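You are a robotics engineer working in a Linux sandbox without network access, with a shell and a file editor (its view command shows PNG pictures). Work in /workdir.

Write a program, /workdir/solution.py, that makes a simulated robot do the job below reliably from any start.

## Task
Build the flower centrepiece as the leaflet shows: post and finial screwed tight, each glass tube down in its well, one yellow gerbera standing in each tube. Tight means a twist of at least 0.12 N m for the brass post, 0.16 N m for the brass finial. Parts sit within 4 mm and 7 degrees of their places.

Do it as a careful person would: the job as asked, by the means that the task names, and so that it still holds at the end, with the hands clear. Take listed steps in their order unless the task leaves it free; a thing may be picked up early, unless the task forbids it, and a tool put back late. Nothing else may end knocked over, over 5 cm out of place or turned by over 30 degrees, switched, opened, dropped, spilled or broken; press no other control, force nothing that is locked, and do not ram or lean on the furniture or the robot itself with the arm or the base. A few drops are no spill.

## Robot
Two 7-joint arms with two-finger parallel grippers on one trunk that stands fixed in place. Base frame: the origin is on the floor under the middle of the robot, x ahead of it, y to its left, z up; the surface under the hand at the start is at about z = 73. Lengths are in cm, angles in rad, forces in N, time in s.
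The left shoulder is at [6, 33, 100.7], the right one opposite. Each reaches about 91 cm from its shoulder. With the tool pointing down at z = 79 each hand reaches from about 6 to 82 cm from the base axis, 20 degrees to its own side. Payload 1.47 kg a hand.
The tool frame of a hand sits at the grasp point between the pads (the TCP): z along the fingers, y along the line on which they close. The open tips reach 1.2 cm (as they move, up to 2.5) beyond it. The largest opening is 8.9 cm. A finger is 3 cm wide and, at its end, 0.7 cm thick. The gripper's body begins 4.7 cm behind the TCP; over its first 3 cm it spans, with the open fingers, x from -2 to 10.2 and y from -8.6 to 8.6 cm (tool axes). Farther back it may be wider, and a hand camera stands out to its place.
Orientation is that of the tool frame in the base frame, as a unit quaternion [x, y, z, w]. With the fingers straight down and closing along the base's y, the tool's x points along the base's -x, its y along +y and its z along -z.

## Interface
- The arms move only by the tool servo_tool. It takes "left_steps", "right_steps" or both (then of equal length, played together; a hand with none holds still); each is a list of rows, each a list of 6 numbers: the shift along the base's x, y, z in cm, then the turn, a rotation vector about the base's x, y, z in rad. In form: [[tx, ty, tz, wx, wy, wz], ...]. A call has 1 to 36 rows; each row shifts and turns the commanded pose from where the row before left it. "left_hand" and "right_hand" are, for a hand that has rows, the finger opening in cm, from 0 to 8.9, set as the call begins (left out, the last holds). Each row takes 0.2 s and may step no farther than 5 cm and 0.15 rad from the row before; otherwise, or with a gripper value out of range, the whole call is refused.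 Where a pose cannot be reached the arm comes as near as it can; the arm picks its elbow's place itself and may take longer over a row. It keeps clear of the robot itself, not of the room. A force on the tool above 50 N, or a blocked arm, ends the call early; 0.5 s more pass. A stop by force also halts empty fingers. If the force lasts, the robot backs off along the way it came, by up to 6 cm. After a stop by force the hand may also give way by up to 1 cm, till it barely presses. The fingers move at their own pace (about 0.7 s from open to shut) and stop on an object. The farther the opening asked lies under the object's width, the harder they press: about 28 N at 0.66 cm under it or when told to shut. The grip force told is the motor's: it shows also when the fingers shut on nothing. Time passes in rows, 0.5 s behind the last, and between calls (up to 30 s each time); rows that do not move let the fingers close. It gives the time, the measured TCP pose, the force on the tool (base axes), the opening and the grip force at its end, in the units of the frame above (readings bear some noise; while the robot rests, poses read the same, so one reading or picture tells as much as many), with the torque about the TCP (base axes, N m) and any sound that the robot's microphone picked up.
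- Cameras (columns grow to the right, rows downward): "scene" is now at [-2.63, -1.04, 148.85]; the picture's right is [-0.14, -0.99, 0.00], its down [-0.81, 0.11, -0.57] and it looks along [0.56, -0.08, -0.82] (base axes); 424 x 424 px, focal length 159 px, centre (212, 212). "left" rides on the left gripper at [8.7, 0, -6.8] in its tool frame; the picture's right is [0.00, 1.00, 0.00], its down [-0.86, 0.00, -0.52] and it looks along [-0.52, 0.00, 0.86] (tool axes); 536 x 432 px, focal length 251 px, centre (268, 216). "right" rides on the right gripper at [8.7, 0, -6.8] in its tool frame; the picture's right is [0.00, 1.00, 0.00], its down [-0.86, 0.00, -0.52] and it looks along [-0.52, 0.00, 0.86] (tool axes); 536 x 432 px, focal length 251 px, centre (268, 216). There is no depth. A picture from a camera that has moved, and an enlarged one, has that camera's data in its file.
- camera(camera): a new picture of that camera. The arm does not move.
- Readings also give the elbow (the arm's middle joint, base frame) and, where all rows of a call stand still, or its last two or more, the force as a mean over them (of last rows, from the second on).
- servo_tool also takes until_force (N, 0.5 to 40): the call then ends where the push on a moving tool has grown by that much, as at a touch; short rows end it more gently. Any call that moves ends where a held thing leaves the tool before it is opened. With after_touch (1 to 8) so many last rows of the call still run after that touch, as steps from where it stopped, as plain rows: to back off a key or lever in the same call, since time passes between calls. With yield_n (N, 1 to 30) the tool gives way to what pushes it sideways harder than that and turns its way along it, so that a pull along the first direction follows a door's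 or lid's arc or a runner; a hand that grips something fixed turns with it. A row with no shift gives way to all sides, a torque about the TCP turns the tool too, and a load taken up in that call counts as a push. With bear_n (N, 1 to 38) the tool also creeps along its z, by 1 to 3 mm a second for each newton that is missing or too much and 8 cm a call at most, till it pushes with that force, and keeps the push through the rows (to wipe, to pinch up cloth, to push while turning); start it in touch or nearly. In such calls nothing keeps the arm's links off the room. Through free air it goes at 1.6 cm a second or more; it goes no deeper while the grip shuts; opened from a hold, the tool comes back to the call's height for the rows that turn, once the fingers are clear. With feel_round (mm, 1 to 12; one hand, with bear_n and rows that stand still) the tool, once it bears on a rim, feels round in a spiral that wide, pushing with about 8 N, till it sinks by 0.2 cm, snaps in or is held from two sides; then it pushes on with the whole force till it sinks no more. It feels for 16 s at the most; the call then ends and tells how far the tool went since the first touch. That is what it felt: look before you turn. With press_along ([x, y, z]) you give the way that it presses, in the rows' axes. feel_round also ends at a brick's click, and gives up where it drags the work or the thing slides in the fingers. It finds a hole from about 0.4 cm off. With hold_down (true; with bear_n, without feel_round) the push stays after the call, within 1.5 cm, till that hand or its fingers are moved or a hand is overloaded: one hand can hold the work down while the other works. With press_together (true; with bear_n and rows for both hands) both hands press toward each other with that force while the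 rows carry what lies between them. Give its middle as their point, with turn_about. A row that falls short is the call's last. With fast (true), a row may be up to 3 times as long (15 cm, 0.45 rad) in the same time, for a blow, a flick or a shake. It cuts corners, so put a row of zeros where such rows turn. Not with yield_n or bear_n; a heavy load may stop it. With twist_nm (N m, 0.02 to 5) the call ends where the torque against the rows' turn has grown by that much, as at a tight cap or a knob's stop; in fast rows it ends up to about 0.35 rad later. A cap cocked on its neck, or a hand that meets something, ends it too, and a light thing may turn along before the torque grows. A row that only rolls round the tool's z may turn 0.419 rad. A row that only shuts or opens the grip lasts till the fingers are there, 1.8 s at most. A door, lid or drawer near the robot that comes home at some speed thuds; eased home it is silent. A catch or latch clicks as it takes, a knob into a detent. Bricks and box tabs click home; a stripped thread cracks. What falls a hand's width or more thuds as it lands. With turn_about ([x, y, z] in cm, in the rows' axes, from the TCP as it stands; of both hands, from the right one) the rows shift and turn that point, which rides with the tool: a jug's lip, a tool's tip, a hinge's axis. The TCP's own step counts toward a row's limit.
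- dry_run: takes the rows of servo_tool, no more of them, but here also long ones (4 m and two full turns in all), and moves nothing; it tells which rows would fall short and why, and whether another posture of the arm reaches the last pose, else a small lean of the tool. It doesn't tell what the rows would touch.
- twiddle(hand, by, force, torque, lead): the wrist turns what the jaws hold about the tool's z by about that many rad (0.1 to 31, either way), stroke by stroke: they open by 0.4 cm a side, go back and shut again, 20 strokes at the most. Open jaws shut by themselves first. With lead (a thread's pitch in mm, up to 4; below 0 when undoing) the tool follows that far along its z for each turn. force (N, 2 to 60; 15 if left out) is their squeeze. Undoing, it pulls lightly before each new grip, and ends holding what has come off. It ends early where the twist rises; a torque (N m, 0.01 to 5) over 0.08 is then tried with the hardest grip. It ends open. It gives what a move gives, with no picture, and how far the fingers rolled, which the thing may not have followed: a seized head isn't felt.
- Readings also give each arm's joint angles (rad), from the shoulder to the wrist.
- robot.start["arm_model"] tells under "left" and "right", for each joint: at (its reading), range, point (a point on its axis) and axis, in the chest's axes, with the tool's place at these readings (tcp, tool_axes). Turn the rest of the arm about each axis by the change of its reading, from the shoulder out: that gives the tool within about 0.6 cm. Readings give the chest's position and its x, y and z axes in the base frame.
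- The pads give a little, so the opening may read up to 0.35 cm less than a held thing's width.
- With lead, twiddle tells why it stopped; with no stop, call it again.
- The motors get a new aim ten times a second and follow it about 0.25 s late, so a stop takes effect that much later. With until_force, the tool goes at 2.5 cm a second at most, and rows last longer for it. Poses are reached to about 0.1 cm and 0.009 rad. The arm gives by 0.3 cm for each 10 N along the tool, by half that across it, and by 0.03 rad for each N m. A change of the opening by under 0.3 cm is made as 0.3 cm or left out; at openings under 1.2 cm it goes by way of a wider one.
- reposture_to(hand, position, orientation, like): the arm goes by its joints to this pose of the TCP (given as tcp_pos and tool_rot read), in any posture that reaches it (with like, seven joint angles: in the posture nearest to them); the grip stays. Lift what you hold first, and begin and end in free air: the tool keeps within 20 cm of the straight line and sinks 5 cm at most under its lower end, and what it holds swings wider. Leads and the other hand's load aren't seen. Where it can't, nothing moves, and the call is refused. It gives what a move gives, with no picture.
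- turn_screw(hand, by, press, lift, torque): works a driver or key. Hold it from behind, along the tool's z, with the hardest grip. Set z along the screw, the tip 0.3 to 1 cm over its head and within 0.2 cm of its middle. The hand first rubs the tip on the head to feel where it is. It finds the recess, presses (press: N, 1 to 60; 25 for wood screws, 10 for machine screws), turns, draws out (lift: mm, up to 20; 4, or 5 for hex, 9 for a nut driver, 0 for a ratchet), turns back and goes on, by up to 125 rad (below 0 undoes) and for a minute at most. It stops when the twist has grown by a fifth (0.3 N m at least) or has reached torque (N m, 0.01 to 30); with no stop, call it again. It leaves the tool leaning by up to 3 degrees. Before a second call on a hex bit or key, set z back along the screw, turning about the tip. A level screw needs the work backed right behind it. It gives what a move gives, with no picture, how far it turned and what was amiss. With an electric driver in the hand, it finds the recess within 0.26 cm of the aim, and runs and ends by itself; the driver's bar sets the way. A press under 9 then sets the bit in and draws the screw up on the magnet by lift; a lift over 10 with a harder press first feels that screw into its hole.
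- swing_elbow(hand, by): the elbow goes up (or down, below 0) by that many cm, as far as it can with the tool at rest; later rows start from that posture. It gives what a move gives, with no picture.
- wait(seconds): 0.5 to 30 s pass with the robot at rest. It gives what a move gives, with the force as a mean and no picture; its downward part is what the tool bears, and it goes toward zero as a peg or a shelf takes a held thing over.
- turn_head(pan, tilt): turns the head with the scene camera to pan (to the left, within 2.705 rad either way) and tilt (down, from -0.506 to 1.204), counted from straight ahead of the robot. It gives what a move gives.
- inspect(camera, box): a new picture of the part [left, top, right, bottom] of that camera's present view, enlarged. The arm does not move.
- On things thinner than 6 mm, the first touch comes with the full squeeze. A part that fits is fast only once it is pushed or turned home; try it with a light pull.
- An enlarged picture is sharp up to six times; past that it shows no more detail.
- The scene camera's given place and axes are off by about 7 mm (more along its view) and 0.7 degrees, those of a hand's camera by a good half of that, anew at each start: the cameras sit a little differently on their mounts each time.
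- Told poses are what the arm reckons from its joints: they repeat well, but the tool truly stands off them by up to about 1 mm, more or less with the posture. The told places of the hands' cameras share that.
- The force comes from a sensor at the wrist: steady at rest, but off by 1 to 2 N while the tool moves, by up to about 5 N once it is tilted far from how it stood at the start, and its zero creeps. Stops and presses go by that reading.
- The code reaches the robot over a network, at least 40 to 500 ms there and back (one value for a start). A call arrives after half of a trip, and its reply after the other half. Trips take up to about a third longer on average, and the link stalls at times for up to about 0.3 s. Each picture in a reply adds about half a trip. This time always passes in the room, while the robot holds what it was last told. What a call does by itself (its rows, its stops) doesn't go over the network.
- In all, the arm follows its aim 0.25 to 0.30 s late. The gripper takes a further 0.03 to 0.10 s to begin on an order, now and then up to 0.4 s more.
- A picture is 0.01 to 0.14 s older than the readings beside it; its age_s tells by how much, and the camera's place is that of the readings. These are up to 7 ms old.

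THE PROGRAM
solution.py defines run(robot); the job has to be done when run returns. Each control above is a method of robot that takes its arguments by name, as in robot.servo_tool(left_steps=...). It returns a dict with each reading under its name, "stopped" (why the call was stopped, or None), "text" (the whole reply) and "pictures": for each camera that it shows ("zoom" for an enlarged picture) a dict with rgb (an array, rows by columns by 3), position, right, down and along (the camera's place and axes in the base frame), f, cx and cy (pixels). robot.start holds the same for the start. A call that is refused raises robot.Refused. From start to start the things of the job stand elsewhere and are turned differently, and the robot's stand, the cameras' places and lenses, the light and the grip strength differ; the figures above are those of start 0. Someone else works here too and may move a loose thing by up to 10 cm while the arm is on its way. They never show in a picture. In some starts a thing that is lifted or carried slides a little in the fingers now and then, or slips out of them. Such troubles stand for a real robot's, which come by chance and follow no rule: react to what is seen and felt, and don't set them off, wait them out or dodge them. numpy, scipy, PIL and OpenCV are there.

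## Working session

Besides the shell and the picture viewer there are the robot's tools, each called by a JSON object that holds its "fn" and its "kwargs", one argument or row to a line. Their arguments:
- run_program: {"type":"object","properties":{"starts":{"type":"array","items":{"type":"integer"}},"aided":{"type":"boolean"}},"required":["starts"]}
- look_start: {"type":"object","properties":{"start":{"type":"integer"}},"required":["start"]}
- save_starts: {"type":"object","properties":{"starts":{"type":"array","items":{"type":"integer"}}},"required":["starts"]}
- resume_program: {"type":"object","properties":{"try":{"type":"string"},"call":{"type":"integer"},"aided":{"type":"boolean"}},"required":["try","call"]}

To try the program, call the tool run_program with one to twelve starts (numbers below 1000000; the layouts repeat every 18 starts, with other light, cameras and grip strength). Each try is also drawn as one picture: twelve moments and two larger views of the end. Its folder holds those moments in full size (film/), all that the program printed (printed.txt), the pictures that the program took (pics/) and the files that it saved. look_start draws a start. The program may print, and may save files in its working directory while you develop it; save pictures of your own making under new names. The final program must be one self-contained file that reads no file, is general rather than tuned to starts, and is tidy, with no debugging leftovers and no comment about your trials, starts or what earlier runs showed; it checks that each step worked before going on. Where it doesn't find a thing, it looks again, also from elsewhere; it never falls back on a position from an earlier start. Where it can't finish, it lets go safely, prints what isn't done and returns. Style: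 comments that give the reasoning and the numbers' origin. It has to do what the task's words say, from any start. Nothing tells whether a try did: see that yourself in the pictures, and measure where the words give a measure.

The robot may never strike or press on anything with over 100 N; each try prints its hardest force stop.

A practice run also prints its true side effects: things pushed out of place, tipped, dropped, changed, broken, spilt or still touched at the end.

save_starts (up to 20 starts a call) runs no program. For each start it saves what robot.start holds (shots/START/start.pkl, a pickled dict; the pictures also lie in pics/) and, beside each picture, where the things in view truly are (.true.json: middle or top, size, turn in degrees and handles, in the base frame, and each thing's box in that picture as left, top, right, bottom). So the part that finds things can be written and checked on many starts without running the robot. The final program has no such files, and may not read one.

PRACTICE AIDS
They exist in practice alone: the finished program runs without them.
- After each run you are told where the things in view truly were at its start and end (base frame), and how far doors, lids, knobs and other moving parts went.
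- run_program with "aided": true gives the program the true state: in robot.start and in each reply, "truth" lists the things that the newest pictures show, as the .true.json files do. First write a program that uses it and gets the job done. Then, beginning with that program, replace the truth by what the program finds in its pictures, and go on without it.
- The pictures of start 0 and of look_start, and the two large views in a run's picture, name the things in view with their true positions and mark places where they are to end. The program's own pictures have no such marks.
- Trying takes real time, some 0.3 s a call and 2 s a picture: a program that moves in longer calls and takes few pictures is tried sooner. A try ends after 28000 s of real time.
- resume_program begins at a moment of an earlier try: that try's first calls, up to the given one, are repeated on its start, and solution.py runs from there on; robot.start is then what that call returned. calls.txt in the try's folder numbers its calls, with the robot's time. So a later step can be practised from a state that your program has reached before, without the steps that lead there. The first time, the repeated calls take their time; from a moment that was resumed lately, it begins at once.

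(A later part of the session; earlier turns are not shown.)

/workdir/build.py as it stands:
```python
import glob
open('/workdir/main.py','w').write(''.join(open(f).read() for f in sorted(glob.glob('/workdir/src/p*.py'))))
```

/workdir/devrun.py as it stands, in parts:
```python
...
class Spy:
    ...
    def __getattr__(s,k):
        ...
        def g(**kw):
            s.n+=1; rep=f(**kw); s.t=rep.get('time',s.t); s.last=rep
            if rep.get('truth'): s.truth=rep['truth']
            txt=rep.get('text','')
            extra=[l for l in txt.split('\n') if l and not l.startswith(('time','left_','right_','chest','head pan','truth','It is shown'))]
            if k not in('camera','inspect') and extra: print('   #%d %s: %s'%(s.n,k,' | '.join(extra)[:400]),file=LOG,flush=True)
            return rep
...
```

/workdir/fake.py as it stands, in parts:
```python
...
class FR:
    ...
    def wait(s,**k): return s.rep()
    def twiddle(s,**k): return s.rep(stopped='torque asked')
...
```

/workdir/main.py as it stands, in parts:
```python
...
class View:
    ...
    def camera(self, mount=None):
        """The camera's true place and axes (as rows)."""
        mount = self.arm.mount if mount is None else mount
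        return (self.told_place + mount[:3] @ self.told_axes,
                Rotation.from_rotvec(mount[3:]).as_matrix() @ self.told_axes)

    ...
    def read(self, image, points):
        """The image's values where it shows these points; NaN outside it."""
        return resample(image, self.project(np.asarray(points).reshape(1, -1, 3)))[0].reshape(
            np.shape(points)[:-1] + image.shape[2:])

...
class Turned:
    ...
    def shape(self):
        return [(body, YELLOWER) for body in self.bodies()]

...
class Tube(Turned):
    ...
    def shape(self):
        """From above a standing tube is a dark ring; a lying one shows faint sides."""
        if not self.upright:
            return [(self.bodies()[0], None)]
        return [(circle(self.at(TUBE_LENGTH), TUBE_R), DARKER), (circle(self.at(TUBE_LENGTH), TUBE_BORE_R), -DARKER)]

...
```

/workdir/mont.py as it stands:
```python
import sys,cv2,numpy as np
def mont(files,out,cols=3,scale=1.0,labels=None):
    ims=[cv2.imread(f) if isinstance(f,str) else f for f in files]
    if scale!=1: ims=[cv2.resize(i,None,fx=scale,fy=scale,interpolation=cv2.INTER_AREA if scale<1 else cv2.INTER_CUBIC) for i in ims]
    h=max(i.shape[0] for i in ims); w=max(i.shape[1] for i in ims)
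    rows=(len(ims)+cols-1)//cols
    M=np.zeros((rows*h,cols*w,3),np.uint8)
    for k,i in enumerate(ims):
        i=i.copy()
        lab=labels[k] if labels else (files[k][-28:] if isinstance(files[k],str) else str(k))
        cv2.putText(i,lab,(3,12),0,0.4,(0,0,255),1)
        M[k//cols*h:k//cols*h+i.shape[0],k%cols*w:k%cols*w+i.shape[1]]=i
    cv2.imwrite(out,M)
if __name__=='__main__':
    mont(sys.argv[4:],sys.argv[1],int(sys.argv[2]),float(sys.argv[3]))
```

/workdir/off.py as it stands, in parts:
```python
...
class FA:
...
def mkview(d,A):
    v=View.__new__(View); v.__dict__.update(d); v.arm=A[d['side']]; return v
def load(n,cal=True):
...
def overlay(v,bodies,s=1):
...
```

```bash
cd /workdir; sed -n 1,125p runs/012_start21/log.txt | cut -c1-260; ls runs/012_start21/pics | head -5;  ls runs/012_start21/pics | wc -l
```

```text
   #2 servo_tool: left joints allow a turn about the tool's z of: [0.349, -5.585]
   #5 servo_tool: right joints allow a turn about the tool's z of: [6.109, -1.396]
   #7 servo_tool: right joints allow a turn about the tool's z of: [4.538, -3.316]
   #10 servo_tool: right joints allow a turn about the tool's z of: [4.014, -3.316]
   #13 servo_tool: right joints allow a turn about the tool's z of: [4.014, -2.443]
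   #16 servo_tool: right joints allow a turn about the tool's z of: [3.142, -2.967]
   #19 servo_tool: right joints allow a turn about the tool's z of: [3.84, -3.84]
   #22 servo_tool: right joints allow a turn about the tool's z of: [3.665, -4.014]
   #25 servo_tool: right joints allow a turn about the tool's z of: [3.142, -4.538]
   #28 servo_tool: right joints allow a turn about the tool's z of: [3.316, -4.014]
   #31 servo_tool: right joints allow a turn about the tool's z of: [2.443, -4.014]
   #34 servo_tool: right joints allow a turn about the tool's z of: [2.443, -3.665]
   #36 servo_tool: left joints allow a turn about the tool's z of: [3.665, -4.363]
   #39 servo_tool: left joints allow a turn about the tool's z of: [3.665, -4.189]
   #42 servo_tool: left joints allow a turn about the tool's z of: [2.618, -3.491]
   #45 servo_tool: left joints allow a turn about the tool's z of: [3.316, -2.793]
   #48 servo_tool: left joints allow a turn about the tool's z of: [4.014, -3.665]
   #51 servo_tool: left joints allow a turn about the tool's z of: [4.363, -3.665]
   #54 servo_tool: left joints allow a turn about the tool's z of: [4.538, -2.793]
   #57 servo_tool: left joints allow a turn about the tool's z of: [4.014, -3.142]
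   #60 servo_tool: left joints allow a turn about the tool's z of: [4.189, -2.269]
   #63 servo_tool: left joints allow a turn about the tool's z of: [4.014, -2.269]
   #65 servo_tool: right joints allow a turn about the tool's z of: [3.316, -4.014]
   #68 servo_tool: right joints allow a turn about the tool's z of: [3.316, -4.189]
   #71 servo_tool: right joints allow a turn about the tool's z of: [3.84, -2.793]
   #74 servo_tool: right joints allow a turn about the tool's z of: [1.222, -4.712]
   #77 servo_tool: right joints allow a turn about the tool's z of: [2.618, -4.014]
   #80 servo_tool: right joints allow a turn about the tool's z of: [2.618, -3.491]
#81 t92 v23 calibrate right 10 [ 0.21  0.05 -0.    0.8  -0.    0.15 -0.18  0.26 -0.    0.01  0.01] [0.81 0.97 0.8  0.8  0.9  0.79 0.81 0.93 0.85 0.83] 
   #82 servo_tool: left joints allow a turn about the tool's z of: [3.142, -3.84]
   #85 servo_tool: left joints allow a turn about the tool's z of: [4.189, -4.014]
   #88 servo_tool: left joints allow a turn about the tool's z of: [2.793, -4.887]
   #91 servo_tool: left joints allow a turn about the tool's z of: [3.665, -2.967]
   #94 servo_tool: left joints allow a turn about the tool's z of: [3.491, -2.967]
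#95 t110 v27 calibrate left 6 [ 0.07  0.01 -0.   -0.01  0.    0.14 -0.09 -0.02 -0.    0.01  0.  ] [0.93 0.96 0.91 0.9  0.84 0.76] 
   #96 servo_tool: right joints allow a turn about the tool's z of: [3.142, -3.84]
#98 t121 v28 confirm [ 66.49 -13.7   72.83] True [0.98 0.  ] 
   #99 servo_tool: right joints allow a turn about the tool's z of: [3.84, -3.84]
#101 t125 v29 confirm [ 43.25 -48.01  72.41] True [0.79 0.81] 
   #102 servo_tool: right joints allow a turn about the tool's z of: [2.967, -2.967]
#104 t129 v30 confirm [ 63.94 -20.43  72.82] True [0.98 0.  ] 
   #105 servo_tool: right joints allow a turn about the tool's z of: [2.967, -4.712]
#107 t132 v31 confirm [ 33.42 -18.89  72.21] True [0.83 0.79] 
   #108 servo_tool: right joints allow a turn about the tool's z of: [2.967, -4.712]
#110 t134 v32 confirm [ 32.64 -11.66  72.22] True [0.79 0.77] 
   #111 servo_tool: right joints allow a turn about the tool's z of: [1.571, -4.712]
   #112 servo_tool: right joints allow a turn about the tool's z of: [1.396, -4.712]
#114 t143 v33 confirm [ 51.7  -51.15  74.31] False [0.21] 
   #115 servo_tool: right joints allow a turn about the tool's z of: [1.571, -4.712]
   #116 servo_tool: right joints allow a turn about the tool's z of: [3.84, -4.014]
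   #117 servo_tool: right joints allow a turn about the tool's z of: [4.014, -4.014]
#119 t147 v34 confirm [ 37.65 -50.57  74.3 ] False [0.44] 
   #120 servo_tool: right joints allow a turn about the tool's z of: [3.84, -4.014]
   #121 servo_tool: right joints allow a turn about the tool's z of: [4.014, -4.014]
   #122 servo_tool: right joints allow a turn about the tool's z of: [4.014, -4.014]
#124 t152 v35 confirm [ 66.94 -51.28  74.31] False [0.17] 
   #125 servo_tool: right joints allow a turn about the tool's z of: [4.014, -4.014]
   #126 servo_tool: right joints allow a turn about the tool's z of: [4.014, -4.014]
   #127 servo_tool: right joints allow a turn about the tool's z of: [3.142, -3.316]
#129 t156 v36 confirm [ 48.13 -51.27  74.3 ] False [0.25] 
   #130 servo_tool: right joints allow a turn about the tool's z of: [4.014, -4.014]
   #131 servo_tool: right joints allow a turn about the tool's z of: [4.014, -4.014]
   #132 servo_tool: right joints allow a turn about the tool's z of: [4.014, -4.189]
#134 t159 v37 confirm [ 51.63 -51.23  74.3 ] False [0.21] 
   #135 servo_tool: left joints allow a turn about the tool's z of: [2.618, -4.189]
   #136 servo_tool: left joints allow a turn about the tool's z of: [2.618, -4.363]
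#138 t166 v38 confirm [78.58 13.54 74.3 ] False [0.12] 
   #139 servo_tool: right joints allow a turn about the tool's z of: [4.014, -4.014]
   #140 servo_tool: right joints allow a turn about the tool's z of: [5.061, -2.269]
   #141 servo_tool: right joints allow a turn about the tool's z of: [5.061, -2.269]
#143 t174 v39 confirm [ 29.33 -12.58  74.3 ] False [0.4] 
#143 t174 v39 survey [('flower', array([35.5, 10.5, 75.8]), np.False_), ('flower', array([41.6, 16.1, 75.9]), np.False_), ('flower', array([46.5,  9.4, 75.9]), np.False_), ('flower', array([52.5, 15.1, 75.8]), np.False_), ('flower', array([57.4,  8.4, 75.8]), 
#143 t174 v39 STEP post on the foot 
   #144 servo_tool: right joints allow a turn about the tool's z of: [5.061, -2.269]
   #145 servo_tool: right joints allow a turn about the tool's z of: [2.967, -3.84]
   #146 servo_tool: right joints allow a turn about the tool's z of: [2.967, -3.84]
#148 t180 v40 see post [35.01 -0.86 73.92] [ 0.65 -0.76  0.01]  [0.96 0.88] TRUE [37.7, -3.9, 74.1] yaw -50.0 tilt 90 z [73.0, 75.2]
#148 t180 v40 grip post [  3.     3.25 180.    55.     0.     4.2 ] 
   #149 servo_tool: right joints allow a turn about the tool's z of: [2.967, -3.84]
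   #150 servo_tool: right joints allow a turn about the tool's z of: [5.411, -1.92]
   #151 servo_tool: right joints allow a turn about the tool's z of: [5.585, -1.745]
#153 t186 v41 see post [35.08 -0.79 74.09] [ 0.64 -0.77 -0.01]  [0.98 0.71] TRUE [37.7, -3.9, 74.1] yaw -50.0 tilt 90 z [73.0, 75.2]
   #154 servo_tool: right joints allow a turn about the tool's z of: [5.585, -1.745]
   #155 servo_tool: right joints allow a turn about the tool's z of: [5.585, -1.745]
   #157 servo_tool: right joints allow a turn about the tool's z of: [5.585, -1.745]
   #159 servo_tool: right joints allow a turn about the tool's z of: [5.585, -1.745]
   #161 servo_tool: right joints allow a turn about the tool's z of: [5.585, -1.745]
   #162 servo_tool: right joints allow a turn about the tool's z of: [5.585, -1.745]
   #163 servo_tool: right joints allow a turn about the tool's z of: [5.585, -1.745]
#163 t197 v41 gripped 2.18 [ 0.05  0.02 -0.01] [0.9 0.1 0.7] 
   #164 servo_tool: right joints allow a turn about the tool's z of: [5.236, -2.094]
   #165 servo_tool: right joints allow a turn about the tool's z of: [4.189, -2.967]
   #166 servo_tool: right joints allow a turn about the tool's z of: [3.84, -2.967]
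   #167 servo_tool: right joints allow a turn about the tool's z of: [3.84, -2.967] | stopped in row 10 (right hand): the force on the tool changed by as much as was asked; the commanded pose now lies on the row's line, as far along as the tool got
#167 t208 v41 set down stopped in row 10 (right hand): the force on the tool changed by as much as was asked; the commanded pose now lies on the row's line, as far along as the tool got [-0.06  0.11  0.02] [ 0.5 -0.2  0.5] est [ 46.05 -37.1   77.06] TRUE [46.1
   #168 servo_tool: right joints allow a turn about the tool's z of: [3.84, -2.967]
   #169 servo_tool: right joints allow a turn about the tool's z of: [4.014, -2.967]
   #170 servo_tool: right joints allow a turn about the tool's z of: [4.014, -2.967]
   #171 servo_tool: right joints allow a turn about the tool's z of: [3.84, -4.014]
#173 t215 v42 see post [ 46.04 -37.06  72.96] [-0. -0.  1.]  [1.   0.35] TRUE [46.1, -37.1, 77.0] yaw 1.0 tilt 0 z [73.0, 81.1]
#173 t215 v42 grip post [3.   2.45 0.   0.   0.   4.2 ] 
   #174 servo_tool: right joints allow a turn about the tool's z of: [3.84, -4.014]
   #175 servo_tool: right joints allow a turn about the tool's z of: [2.967, -3.665]
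   #176 servo_tool: right joints allow a turn about the tool's z of: [3.142, -3.665]
#178 t219 v43 see post [ 46.02 -37.05  72.93] [-0.   -0.01  1.  ]  [0.94 0.85] TRUE [46.1, -37.1, 77.0] yaw 1.0 tilt 0 z [73.0, 81.1]
   #179 servo_tool: right joints allow a turn about the tool's z of: [3.142, -3.665]
   #180 servo_tool: right joints allow a turn about the tool's z of: [4.014, -2.793]
   #182 servo_tool: right joints allow a turn about the tool's z of: [4.014, -2.793]
   #184 servo_tool: right joints allow a turn about the tool's z of: [4.014, -2.793]
   #186 servo_tool: right joints allow a turn about the tool's z of: [4.014, -2.793]
   #187 servo_tool: right joints allow a turn about the tool's z of: [4.014, -2.793]
   #188 servo_tool: right joints allow a turn about the tool's z of: [4.014, -2.793]
#188 t231 v43 gripped 2.18 [ 0.03 -0.07 -0.03] [0.8 0.5 0.6] 
   #189 servo_tool: right joints allow a turn about the tool's z of: [2.967, -3.665]
   #190 servo_tool: right joints allow a turn about the tool's z of: [3.316, -3.316]
#192 t236 v44 foot [ 50.23 -12.33  73.  ] 0.8 None [0.94 0.75 0.44 0.85 0.85 0.71] TRUE [50.3, -12.3, 74.5] yaw 1.0 tilt 0 z [73.0, 76.1]
   #193 servo_tool: right joints allow a turn about the tool's z of: [3.316, -3.491]
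   #195 servo_tool: right joints allow a turn about the tool's z of: [3.316, -3.491]
   #197 servo_tool: right joints allow a turn about the tool's z of: [3.316, -3.491]
   #199 servo_tool: right joints allow a turn about the tool's z of: [3.316, -3.491]
   #200 servo_tool: right joints allow a turn about the tool's z of: [3.316, -3.491] | stopped in row 7 (right hand): the force on the tool changed by as much as was asked; the commanded pose now lies on the row's line, as far along as the tool got
#201 t248 v44 seat True [ 0.01 -0.01 -0.02] [ 0.2 -0.1  0.6] est [ 50.24 -12.33  79.23] TRUE [50.3, -12.4, 79.3] yaw 1.0 tilt 0 z [75.2, 83.3]
   #202 servo_tool: right joints allow a turn about the tool's z of: [3.316, -3.491]
   #203 servo_tool: right joints allow a turn about the tool's z of: [3.316, -3.491]
#203 t250 v44 STEP post tight 
000_left.json
000_left.png
000_right.json
000_right.png
000_scene.json
384
```

```bash
cd /workdir; python3 - <<'E'
p='devrun.py'; s=open(p).read()
s=s.replace("'truth','It is shown'))]","'truth','It is shown')) and 'joints allow' not in l and 'changed by as much' not in l]")
open(p,'w').write(s)
E
cat > lg.sh <<'E'
#!/bin/bash
# usage: lg.sh run from to
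f=$(ls -d /workdir/runs/$1*/ | tail -1)log.txt
sed -E "s/(left|right) joints allow a turn about the tool's z of: \[[^]]*\]( \| )?//; s/stopped in row [0-9]+ \((left|right) hand\): the force on the tool changed by as much as was asked; the commanded pose now lies on the row's line, as far along as the tool got/TOUCH/; s/np\.(False_|True_)/\1/g; s/array//g" $f | grep -v -E "servo_tool: *(TOUCH)?$" | awk -v a=${2:-0} -v b=${3:-99999} '{n=$1; sub("#","",n); if(n+0>=a && n+0<=b) print}' | cut -c1-${W:-230}
E
chmod +x lg.sh; ./lg.sh 012 203 400
```

```text
#203 t250 v44 STEP post tight 
#207 t253 v45 foot [ 50.25 -12.33  73.  ] 0.8 None [1.   0.81 0.5  0.96 0.85 0.73] TRUE [50.3, -12.4, 74.5] yaw 1.0 tilt 0 z [73.0, 76.1]
   #216 twiddle: fingers rolled: 18.675 | strokes: 7
#216 t324 v45 twiddle None 18.675 [  50.3   -12.35   80.46 -170.36   -0.71   -0.28] 
   #217 twiddle: fingers rolled: 5.393 | strokes: 4 | stopped: the twist at the wrist rose to the torque asked for
#217 t359 v45 twiddle the twist at the wrist rose to the torque asked for 5.393 [  50.25  -12.34   80.33 -111.76   -0.7     0.2 ] 
#219 t361 v45 STEP holder on the post 
#224 t366 v46 see holder [ 58.65 -41.79  73.03] [0. 0. 1.] 38.837816035824176 [0.92 0.9  0.94 0.9  0.83] TRUE [58.5, -41.3, 73.8] yaw 111.0 tilt 0 z [73.0, 74.6]
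#224 t366 v46 grip holder [1.05 2.45 0.   0.   0.   5.  ] 
#229 t372 v47 see holder [ 58.69 -41.79  72.98] [0. 0. 1.] 38.780169165964686 [0.9  0.9  0.92 0.85 0.94] TRUE [58.5, -41.3, 73.8] yaw 111.0 tilt 0 z [73.0, 74.6]
#239 t383 v47 gripped 2.89 [ 0.03  0.01 -0.01] [0.8 0.  0.6] 
#243 t388 v48 foot [ 50.23 -12.34  73.  ] 0.8 None [0.79 0.73 0.58 0.46 0.5  0.4 ] TRUE [50.3, -12.4, 74.5] yaw 1.0 tilt 0 z [73.0, 76.1]
#249 t396 v48 seat True [0.02 0.01 0.01] [0.6 0.4 0.5] est [ 50.25 -12.32  80.31] TRUE [49.8, -12.0, 81.1] yaw 144.0 tilt 0 z [80.3, 82.0]
#251 t398 v48 STEP finial on the post 
#255 t404 v49 see finial [ 38.51 -35.04  72.96] [-0.  0.  1.]  [1.] TRUE [38.6, -35.0, 74.4] yaw 39.0 tilt 0 z [73.0, 75.8]
#255 t404 v49 grip finial [1.1  2.45 0.   0.   0.   5.  ] 
#260 t411 v50 see finial [ 38.5  -35.04  73.  ] [-0. -0.  1.]  [0.69] TRUE [38.6, -35.0, 74.4] yaw 39.0 tilt 0 z [73.0, 75.8]
#270 t421 v50 gripped 2.96 [-0.03  0.02  0.07] [ 0.3 -0.2  0.9] 
#274 t426 v51 foot [ 50.25 -12.35  73.  ] 0.7 -0.8286330267121503 [0.91 0.5  0.25 0.62 0.56 0.46 0.94 0.94 0.88 0.67 0.92] TRUE [50.3, -12.4, 74.5] yaw 1.0 tilt 0 z [73.0, 76.1]
#280 t434 v51 seat True [ 0.06 -0.02  0.27] [0.3 0.3 1. ] est [ 50.3  -12.37  84.17] TRUE [50.4, -12.4, 84.2] yaw 39.0 tilt 0 z [82.8, 85.6]
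   #281 servo_tool: the right tool went since the first touch: [-0.1, 0.01, -0.25] | stopped in row 3 (right hand): it sank and bears again, or is held from two sides; the commanded pose is now the measured one
#281 t440 v51 feel stopped in row 3 (right hand): it sank and bears again, or is held from two sides; the commanded pose is now the measured one [-0.05 -0.    0.  ] [-0.1 -0.2  1.1] est [ 50.19 -12.35  83.9 ] TRUE [50.3, -12.4, 83
#283 t442 v51 STEP finial tight 
#286 t444 v52 foot [ 50.21 -12.34  73.  ] 0.8 -0.823222313794285 [0.89 0.52 0.4  0.56 0.58 0.46 0.94 0.94 0.69 0.67 0.9 ] TRUE [50.3, -12.4, 74.5] yaw 1.0 tilt 0 z [73.0, 76.1]
   #296 twiddle: fingers rolled: 18.675 | strokes: 7
#296 t519 v52 twiddle None 18.675 [  50.29  -12.37   85.82 -170.6     0.51   -0.85] 
   #297 twiddle: fingers rolled: 15.708 | strokes: 6
#297 t580 v52 twiddle None 15.708 [  50.2   -12.38   85.61 -171.4     0.52   -0.73] 
   #298 twiddle: fingers rolled: 3.595 | strokes: 4 | stopped: the twist at the wrist rose to the torque asked for
#298 t614 v52 twiddle the twist at the wrist rose to the torque asked for 3.595 [ 50.28 -12.36  85.54  19.81  -0.29   0.98] 
#300 t617 v52 STEP tube 1 
#303 t620 v53 see tube [ 32.63 -11.65  72.11] [-0. -0.  1.]  [0.75 0.79] TRUE [32.8, -11.6, 78.0] yaw 35.0 tilt 0 z [73.0, 83.0]
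#303 t620 v53 grip tube [7.6  2.45 0.   0.   0.   4.6 ] 
#307 t623 v54 see tube [ 32.65 -11.67  72.88] [-0. -0.  1.]  [0.77 0.31] TRUE [32.8, -11.6, 78.0] yaw 35.0 tilt 0 z [73.0, 83.0]
#317 t634 v54 gripped 2.59 [-0.02 -0.01  0.05] [ 1.  -0.3  1.2] 
#321 t639 v55 foot [ 50.22 -12.3   73.  ] 0.8 -10.827823694599184 [0.77 0.33 0.38 0.58 0.42 0.77 0.92 0.92 0.   0.08 0.92] TRUE [50.3, -12.4, 74.5] yaw 1.0 tilt 0 z [73.0, 76.1]
#330 t653 v55 seat True [ 0.02 -0.01  0.68] [ 0.9 -0.3  1.3] est [ 56.11 -13.33  79.68] TRUE [56.2, -13.3, 79.8] yaw 35.0 tilt 1 z [74.8, 84.8]
   #331 servo_tool: the right tool went since the first touch: [-0.22, -0.07, -0.06]
#331 t670 v55 feel None [-0.2  -0.09  0.6 ] [ 0.7 -6.2  6.9] est [ 55.95 -13.56  79.6 ] TRUE [56.1, -13.6, 79.8] yaw 38.0 tilt 2 z [74.8, 84.8]
#332 t671 v55 seat [-0.19 -0.06  0.6 ] [0. 0. 2.] est [ 55.96 -13.52  79.6 ] TRUE [56.1, -13.6, 79.8] yaw 38.0 tilt 2 z [74.7, 84.9]
   #333 servo_tool: the right tool went since the first touch: [0.07, -0.36, -0.05]
#333 t688 v55 feel None [-0.11 -0.39  0.55] [0.2 0.6 6.7] est [ 56.08 -13.82  79.55] TRUE [56.1, -13.8, 79.8] yaw 44.0 tilt 1 z [74.8, 84.8]
#334 t690 v55 seat [-0.13 -0.39  0.56] [0.6 0.4 2.3] est [ 56.07 -13.82  79.56] TRUE [56.1, -13.8, 79.8] yaw 44.0 tilt 1 z [74.8, 84.8]
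#334 t690 v55 PRINT tube 1: the tube does not go into its place 
#342 t705 v55 set down TOUCH [-0.04 -0.08 -0.13] [ 0.8 -0.3  1.9] est [ 32.63 -11.81  77.75] TRUE [32.7, -11.8, 78.0] yaw 40.0 tilt 1 z [73.0, 83.0]
```

```bash
cd /workdir; sed -n '212,219p;293,299p' runs/012_start21/calls.txt; cat > solution.py <<'E'
def run(robot):
    def show(r,tag):
        w=robot.camera(camera='scene')
        T={k:[t for t in w['truth'] if k in t['name']] for k in('foot','post','holder','finial')}
        print(tag,r.get('stopped'),r.get('fingers rolled'),r['right_tcp_pos'][2],{k:(v[0]['yaw'],v[0]['foot_top_z'][0]) for k,v in T.items() if v},r.get('sound'))
    show(robot.wait(seconds=.5),'begin')
    for by,tq in((18,.21),(9,.21),(5,.21),(2,.21),(2,.05),(2,.08),(2,.12),(2,.16),(2,.2),(2,.25),(2,.3),(2,.4),(2,.5),(2,.7)):
        show(robot.twiddle(hand='right',by=by,force=20,torque=tq,lead=1.0),(by,tq))
E
```

```text
212 259.6 s wait
213 260.6 s servo_tool
214 261.6 s wait
215 262.4 s servo_tool
216 324.1 s twiddle
217 358.6 s twiddle
218 359.6 s servo_tool
219 360.6 s servo_tool
293 453.3 s wait
294 454.3 s servo_tool
295 455.1 s servo_tool
296 519.3 s twiddle
297 580.5 s twiddle
298 614.5 s twiddle
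299 615.7 s servo_tool
```

{"fn": "resume_program", "kwargs": {
  "try": "012_start21",
  "call": 295,
  "aided": true
}}

```text
start 21: the program ran to its end; ended at 755 s after 30 calls; force stops 0; side effects: none; picture: runs/013_start21/film.png
truly, at the start (base frame, cm): marble foot middle [50.3, -12.3, 74.5], turned 1.0 degrees; five-ring tube holder middle [58.5, -41.3, 73.8], turned 111.0 degrees; glass flower tube middle [33.6, -18.9, 78.0], turned 64.0 degrees; glass flower tube middle [64.0, -20.4, 78.0], turned 2.0 degrees; glass flower tube middle [32.8, -11.6, 78.0], turned 35.0 degrees; glass flower tube middle [43.4, -48.0, 78.0], turned 150.0 degrees; glass flower tube middle [66.5, -13.7, 78.0], turned 97.0 degrees; yellow silk gerbera middle [35.6, 10.6, 75.9], turned -80.0 degrees; yellow silk gerbera middle [41.6, 16.0, 75.9], turned 100.0 degrees; yellow silk gerbera middle [46.5, 9.6, 75.9], turned -80.0 degrees; yellow silk gerbera middle [52.5, 15.0, 75.9], turned 100.0 degrees; yellow silk gerbera middle [57.5, 8.6, 75.9], turned -80.0 degrees; brass post middle [37.7, -3.9, 74.1], turned -50.0 degrees; brass finial middle [38.6, -35.0, 74.4], turned 39.0 degrees; wooden flower rest middle [46.8, 12.5, 74.6], turned -95.0 degrees; wooden tube stand middle [49.0, -27.8, 73.8], turned -90.0 degrees
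truly, at the end (base frame, cm): marble foot middle [50.3, -12.4, 74.5], turned 1.0 degrees; five-ring tube holder middle [49.8, -11.9, 81.1], turned 134.0 degrees; glass flower tube middle [33.6, -18.9, 78.0], turned 64.0 degrees; glass flower tube middle [64.0, -20.4, 78.0], turned 2.0 degrees; glass flower tube middle [32.8, -11.6, 78.0], turned 35.0 degrees; glass flower tube middle [43.4, -48.0, 78.0], turned 150.0 degrees; glass flower tube middle [66.5, -13.7, 78.0], turned 97.0 degrees; yellow silk gerbera middle [35.6, 10.6, 75.9], turned -80.0 degrees; yellow silk gerbera middle [41.6, 16.0, 75.9], turned 100.0 degrees; yellow silk gerbera middle [46.5, 9.6, 75.9], turned -80.0 degrees; yellow silk gerbera middle [52.5, 15.0, 75.9], turned 100.0 degrees; yellow silk gerbera middle [57.5, 8.6, 75.9], turned -80.0 degrees; brass post middle [50.3, -12.4, 78.9], turned 1.0 degrees; brass finial middle [50.3, -12.4, 83.3], turned -9.0 degrees; wooden tube stand middle [49.0, -27.8, 73.8], turned -90.0 degrees; wooden flower rest middle [46.8, 12.5, 74.6], turned -95.0 degrees
begin None None 86.07 {'foot': (1.0, 73.0), 'post': (11.0, 74.8), 'holder': (144.0, 80.3), 'finial': (39.0, 82.5)} None
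(18, 0.21) None 17.994 85.93 {'foot': (1.0, 73.0), 'post': (11.0, 74.8), 'holder': (144.0, 80.3), 'finial': (91.0, 82.2)} None
(9, 0.21) None 9.006 85.75 {'foot': (1.0, 73.0), 'post': (11.0, 74.8), 'holder': (144.0, 80.3), 'finial': (-64.0, 82.1)} None
(5, 0.21) None 4.992 85.68 {'foot': (1.0, 73.0), 'post': (11.0, 74.8), 'holder': (144.0, 80.3), 'finial': (10.0, 82.0)} None
(2, 0.21) None 2.007 85.64 {'foot': (1.0, 73.0), 'post': (11.0, 74.8), 'holder': (144.0, 80.3), 'finial': (-104.0, 82.0)} None
(2, 0.05) None 2.007 85.66 {'foot': (1.0, 73.0), 'post': (11.0, 74.8), 'holder': (144.0, 80.3), 'finial': (142.0, 81.9)} None
(2, 0.08) the twist at the wrist rose to the torque asked for 1.571 85.58 {'foot': (1.0, 73.0), 'post': (11.0, 74.8), 'holder': (144.0, 80.3), 'finial': (34.0, 81.9)} None
(2, 0.12) the twist at the wrist rose to the torque asked for 0.017 85.58 {'foot': (1.0, 73.0), 'post': (10.0, 74.8), 'holder': (143.0, 80.3), 'finial': (30.0, 81.9)} None
(2, 0.16) the twist at the wrist rose to the torque asked for 0.017 85.57 {'foot': (1.0, 73.0), 'post': (7.0, 74.8), 'holder': (140.0, 80.3), 'finial': (23.0, 81.9)} None
(2, 0.2) the twist at the wrist rose to the torque asked for 0.017 85.55 {'foot': (1.0, 73.0), 'post': (1.0, 74.8), 'holder': (134.0, 80.3), 'finial': (14.0, 81.9)} None
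(2, 0.25) the twist at the wrist rose to the torque asked for 0.017 85.55 {'foot': (1.0, 73.0), 'post': (4.0, 74.8), 'holder': (137.0, 80.3), 'finial': (6.0, 81.9)} None
(2, 0.3) the twist at the wrist rose to the torque asked for 0.017 85.55 {'foot': (1.0, 73.0), 'post': (2.0, 74.8), 'holder': (135.0, 80.3), 'finial': (-2.0, 81.9)} None
(2, 0.4) the twist at the wrist rose to the torque asked for 0.017 85.53 {'foot': (1.0, 73.0), 'post': (1.0, 74.8), 'holder': (134.0, 80.3), 'finial': (-7.0, 81.9)} None
(2, 0.5) the twist at the wrist rose to the torque asked for 0.436 85.53 {'foot': (1.0, 73.0), 'post': (1.0, 74.8), 'holder': (134.0, 80.3), 'finial': (-8.0, 81.9)} None
(2, 0.7) None 2.007 85.53 {'foot': (1.0, 73.0), 'post': (1.0, 74.8), 'holder': (134.0, 80.3), 'finial': (-9.0, 81.9)} None
```

```bash
cd /workdir; cat >> off.py <<'E'
def runviews(run):
    d=sorted(glob.glob(f'/workdir/runs/{run}*/'))[-1]; D=pickle.load(open(d+'views.pkl','rb'))
    A={s:FA(s) for s in('left','right')}
    for s,(m,w) in D['cal'].items(): A[s].mount=m; A[s].white=w
    V=[]
    for m in D['views']:
        v=mkview(m,A); f=[g for g in glob.glob(d+'pics/%03d_*.png'%m['call']) if 'scene' not in g]
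        v.file=f[0] if f else None; V.append(v)
    def get(i):
        v=V[i]
        if not hasattr(v,'rgb'): v.rgb=cv2.imread(v.file)[:,:,::-1].copy()
        return v
    return get,D
E
python3 - <<'E'
from off import *
get,D=runviews('012')
ims=[]
for i,b in ((27,(66.49,-13.7)),(28,(43.25,-48.01)),(29,(63.94,-20.43)),(30,(33.42,-18.89)),(52,(32.65,-11.67)),(53,(32.65,-11.67))):
    v=get(i); ims.append(overlay(v,Tube([*b,73]).shape())); print(v.rgb.shape,v.focal,v.camera()[0])
mont(ims,'view/a.png',3,1)
E
```

```text
[ WARN:0@0.297] global loadsave.cpp:275 findDecoder imread_(''): can't open/read file: check file path/integrity
Traceback (most recent call last):
  File "<stdin>", line 5, in <module>
  File "/workdir/off.py", line 45, in get
    if not hasattr(v,'rgb'): v.rgb=cv2.imread(v.file)[:,:,::-1].copy()
                                   ~~~~~~~~~~~~~~~~~~^^^^^^^^^^
TypeError: 'NoneType' object is not subscriptable
```

View /workdir/view/a.png

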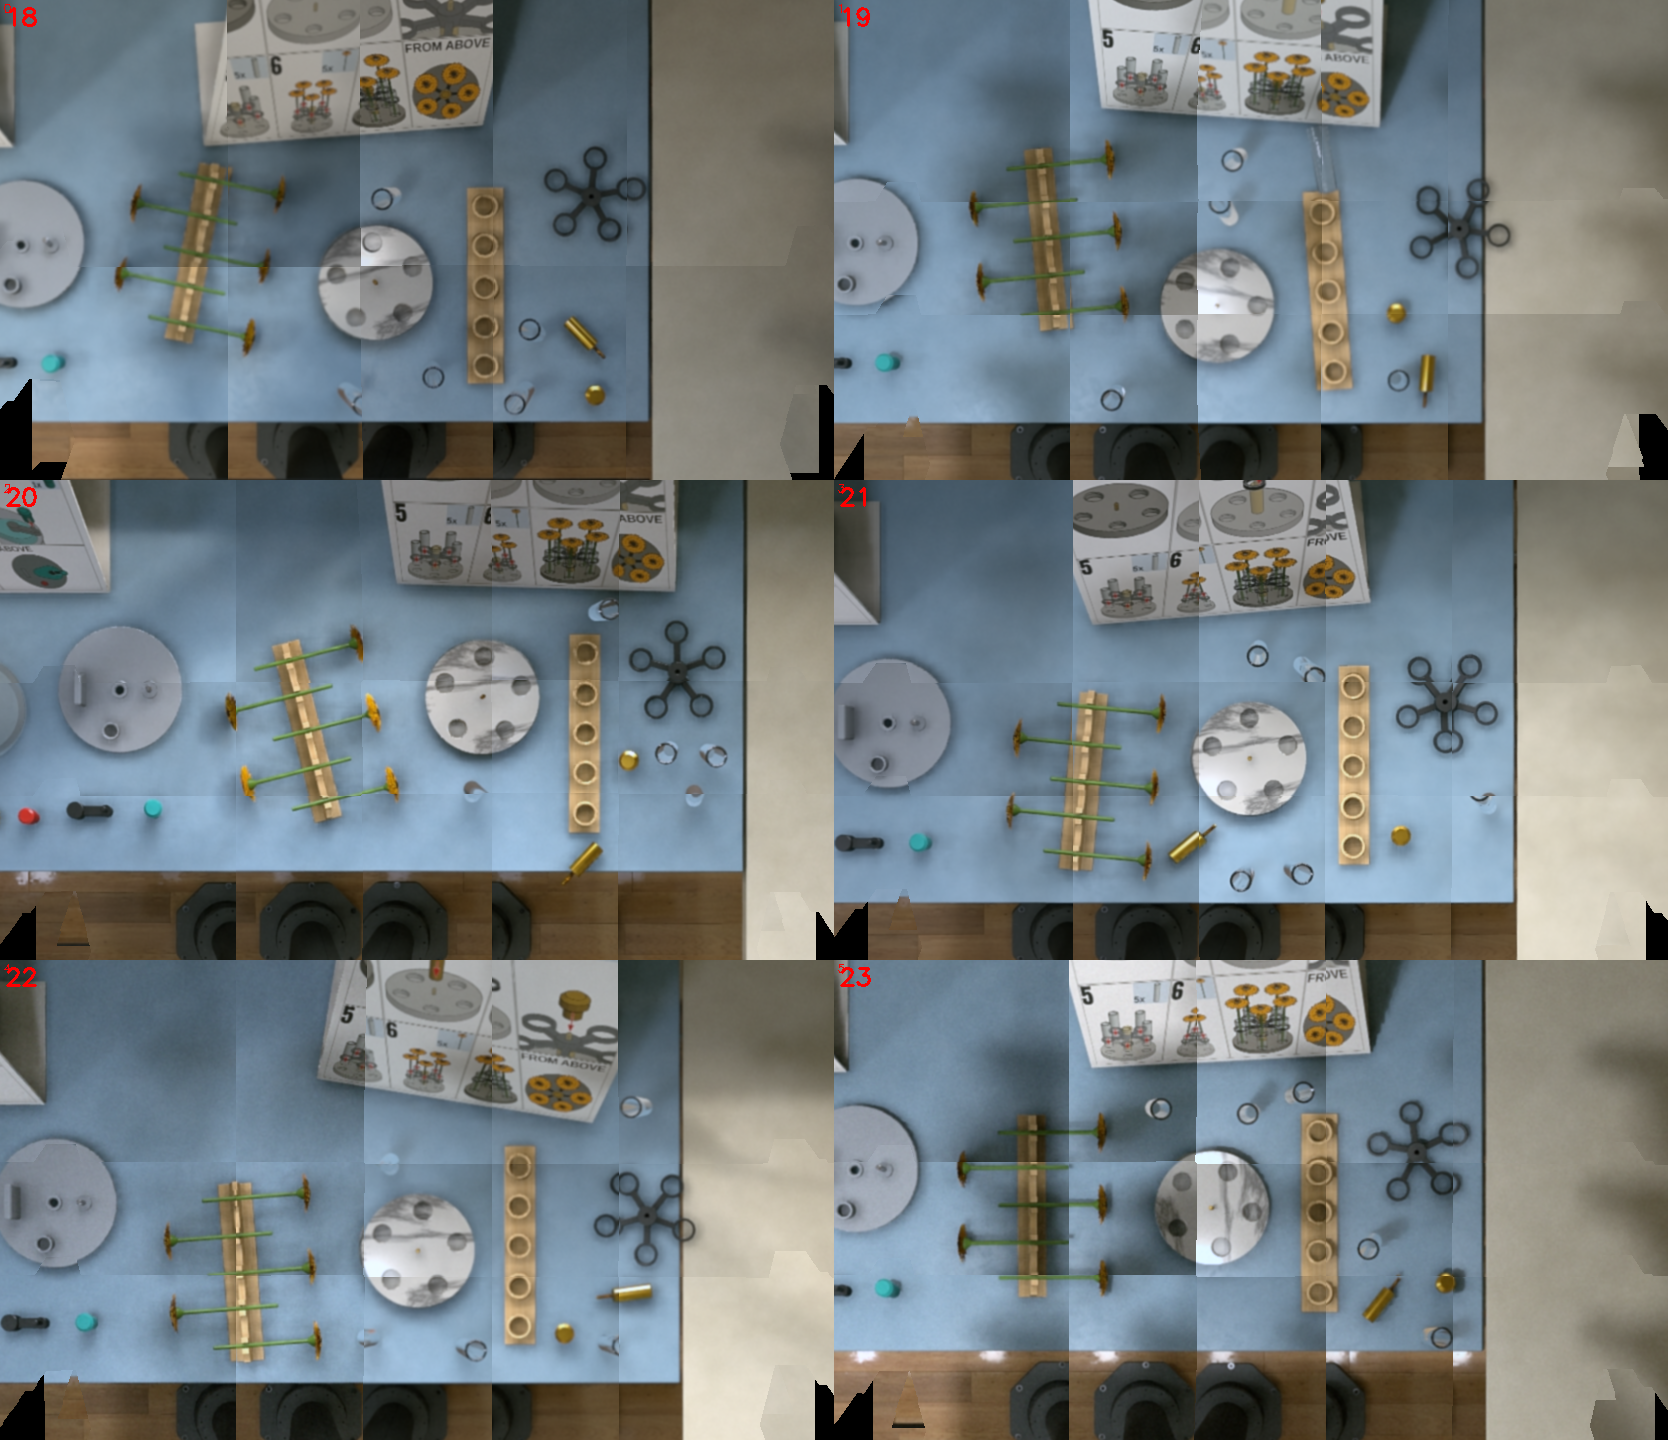

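```bash
cd /workdir; ls runs/012_start21/pics | grep png | sed -n '1,6p;28,33p'; python3 - <<'E'
p='off.py'; s=open(p).read()
s=s.replace("""    for m in D['views']:
        v=mkview(m,A); f=[g for g in glob.glob(d+'pics/%03d_*.png'%m['call']) if 'scene' not in g]
        v.file=f[0] if f else None; V.append(v)
""","""    files=[f for f in sorted(glob.glob(d+'pics/*.png')) if not os.path.basename(f).startswith('000')]
    for m,f in zip(D['views'],files[-len(D['views']):]):
        v=mkview(m,A); v.file=f; V.append(v)
""")
open(p,'w').write(s)
E
python3 - <<'E'
from off import *
get,D=runviews('012')
ims=[]
for i,b in ((27,(66.49,-13.7)),(28,(43.25,-48.01)),(29,(63.94,-20.43)),(30,(33.42,-18.89)),(52,(32.65,-11.67)),(53,(32.65,-11.67))):
    v=get(i); ims.append(overlay(v,Tube([*b,73]).shape())); print(v.rgb.shape,v.focal,v.camera()[0])
mont(ims,'view/a.png',3,1)
E
```

```text
000_left.png
000_right.png
000_scene.png
011_right.png
015_right.png
018_right.png
104_zoom.png
108_zoom.png
111_zoom.png
118_zoom.png
121_zoom.png
125_zoom.png
(432, 536, 3) 1507.8 [ 66.772 -13.7   104.697]
(432, 536, 3) 1507.8 [ 43.502 -48.132 104.697]
(432, 536, 3) 1507.8 [ 64.222 -20.462 104.716]
(432, 536, 3) 1507.8 [ 33.769 -19.068 104.696]
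(432, 536, 3) 1496.6 [ 32.813 -11.841 103.966]
(432, 536, 3) 960.7 [ 41.352 -11.962  92.648]
```

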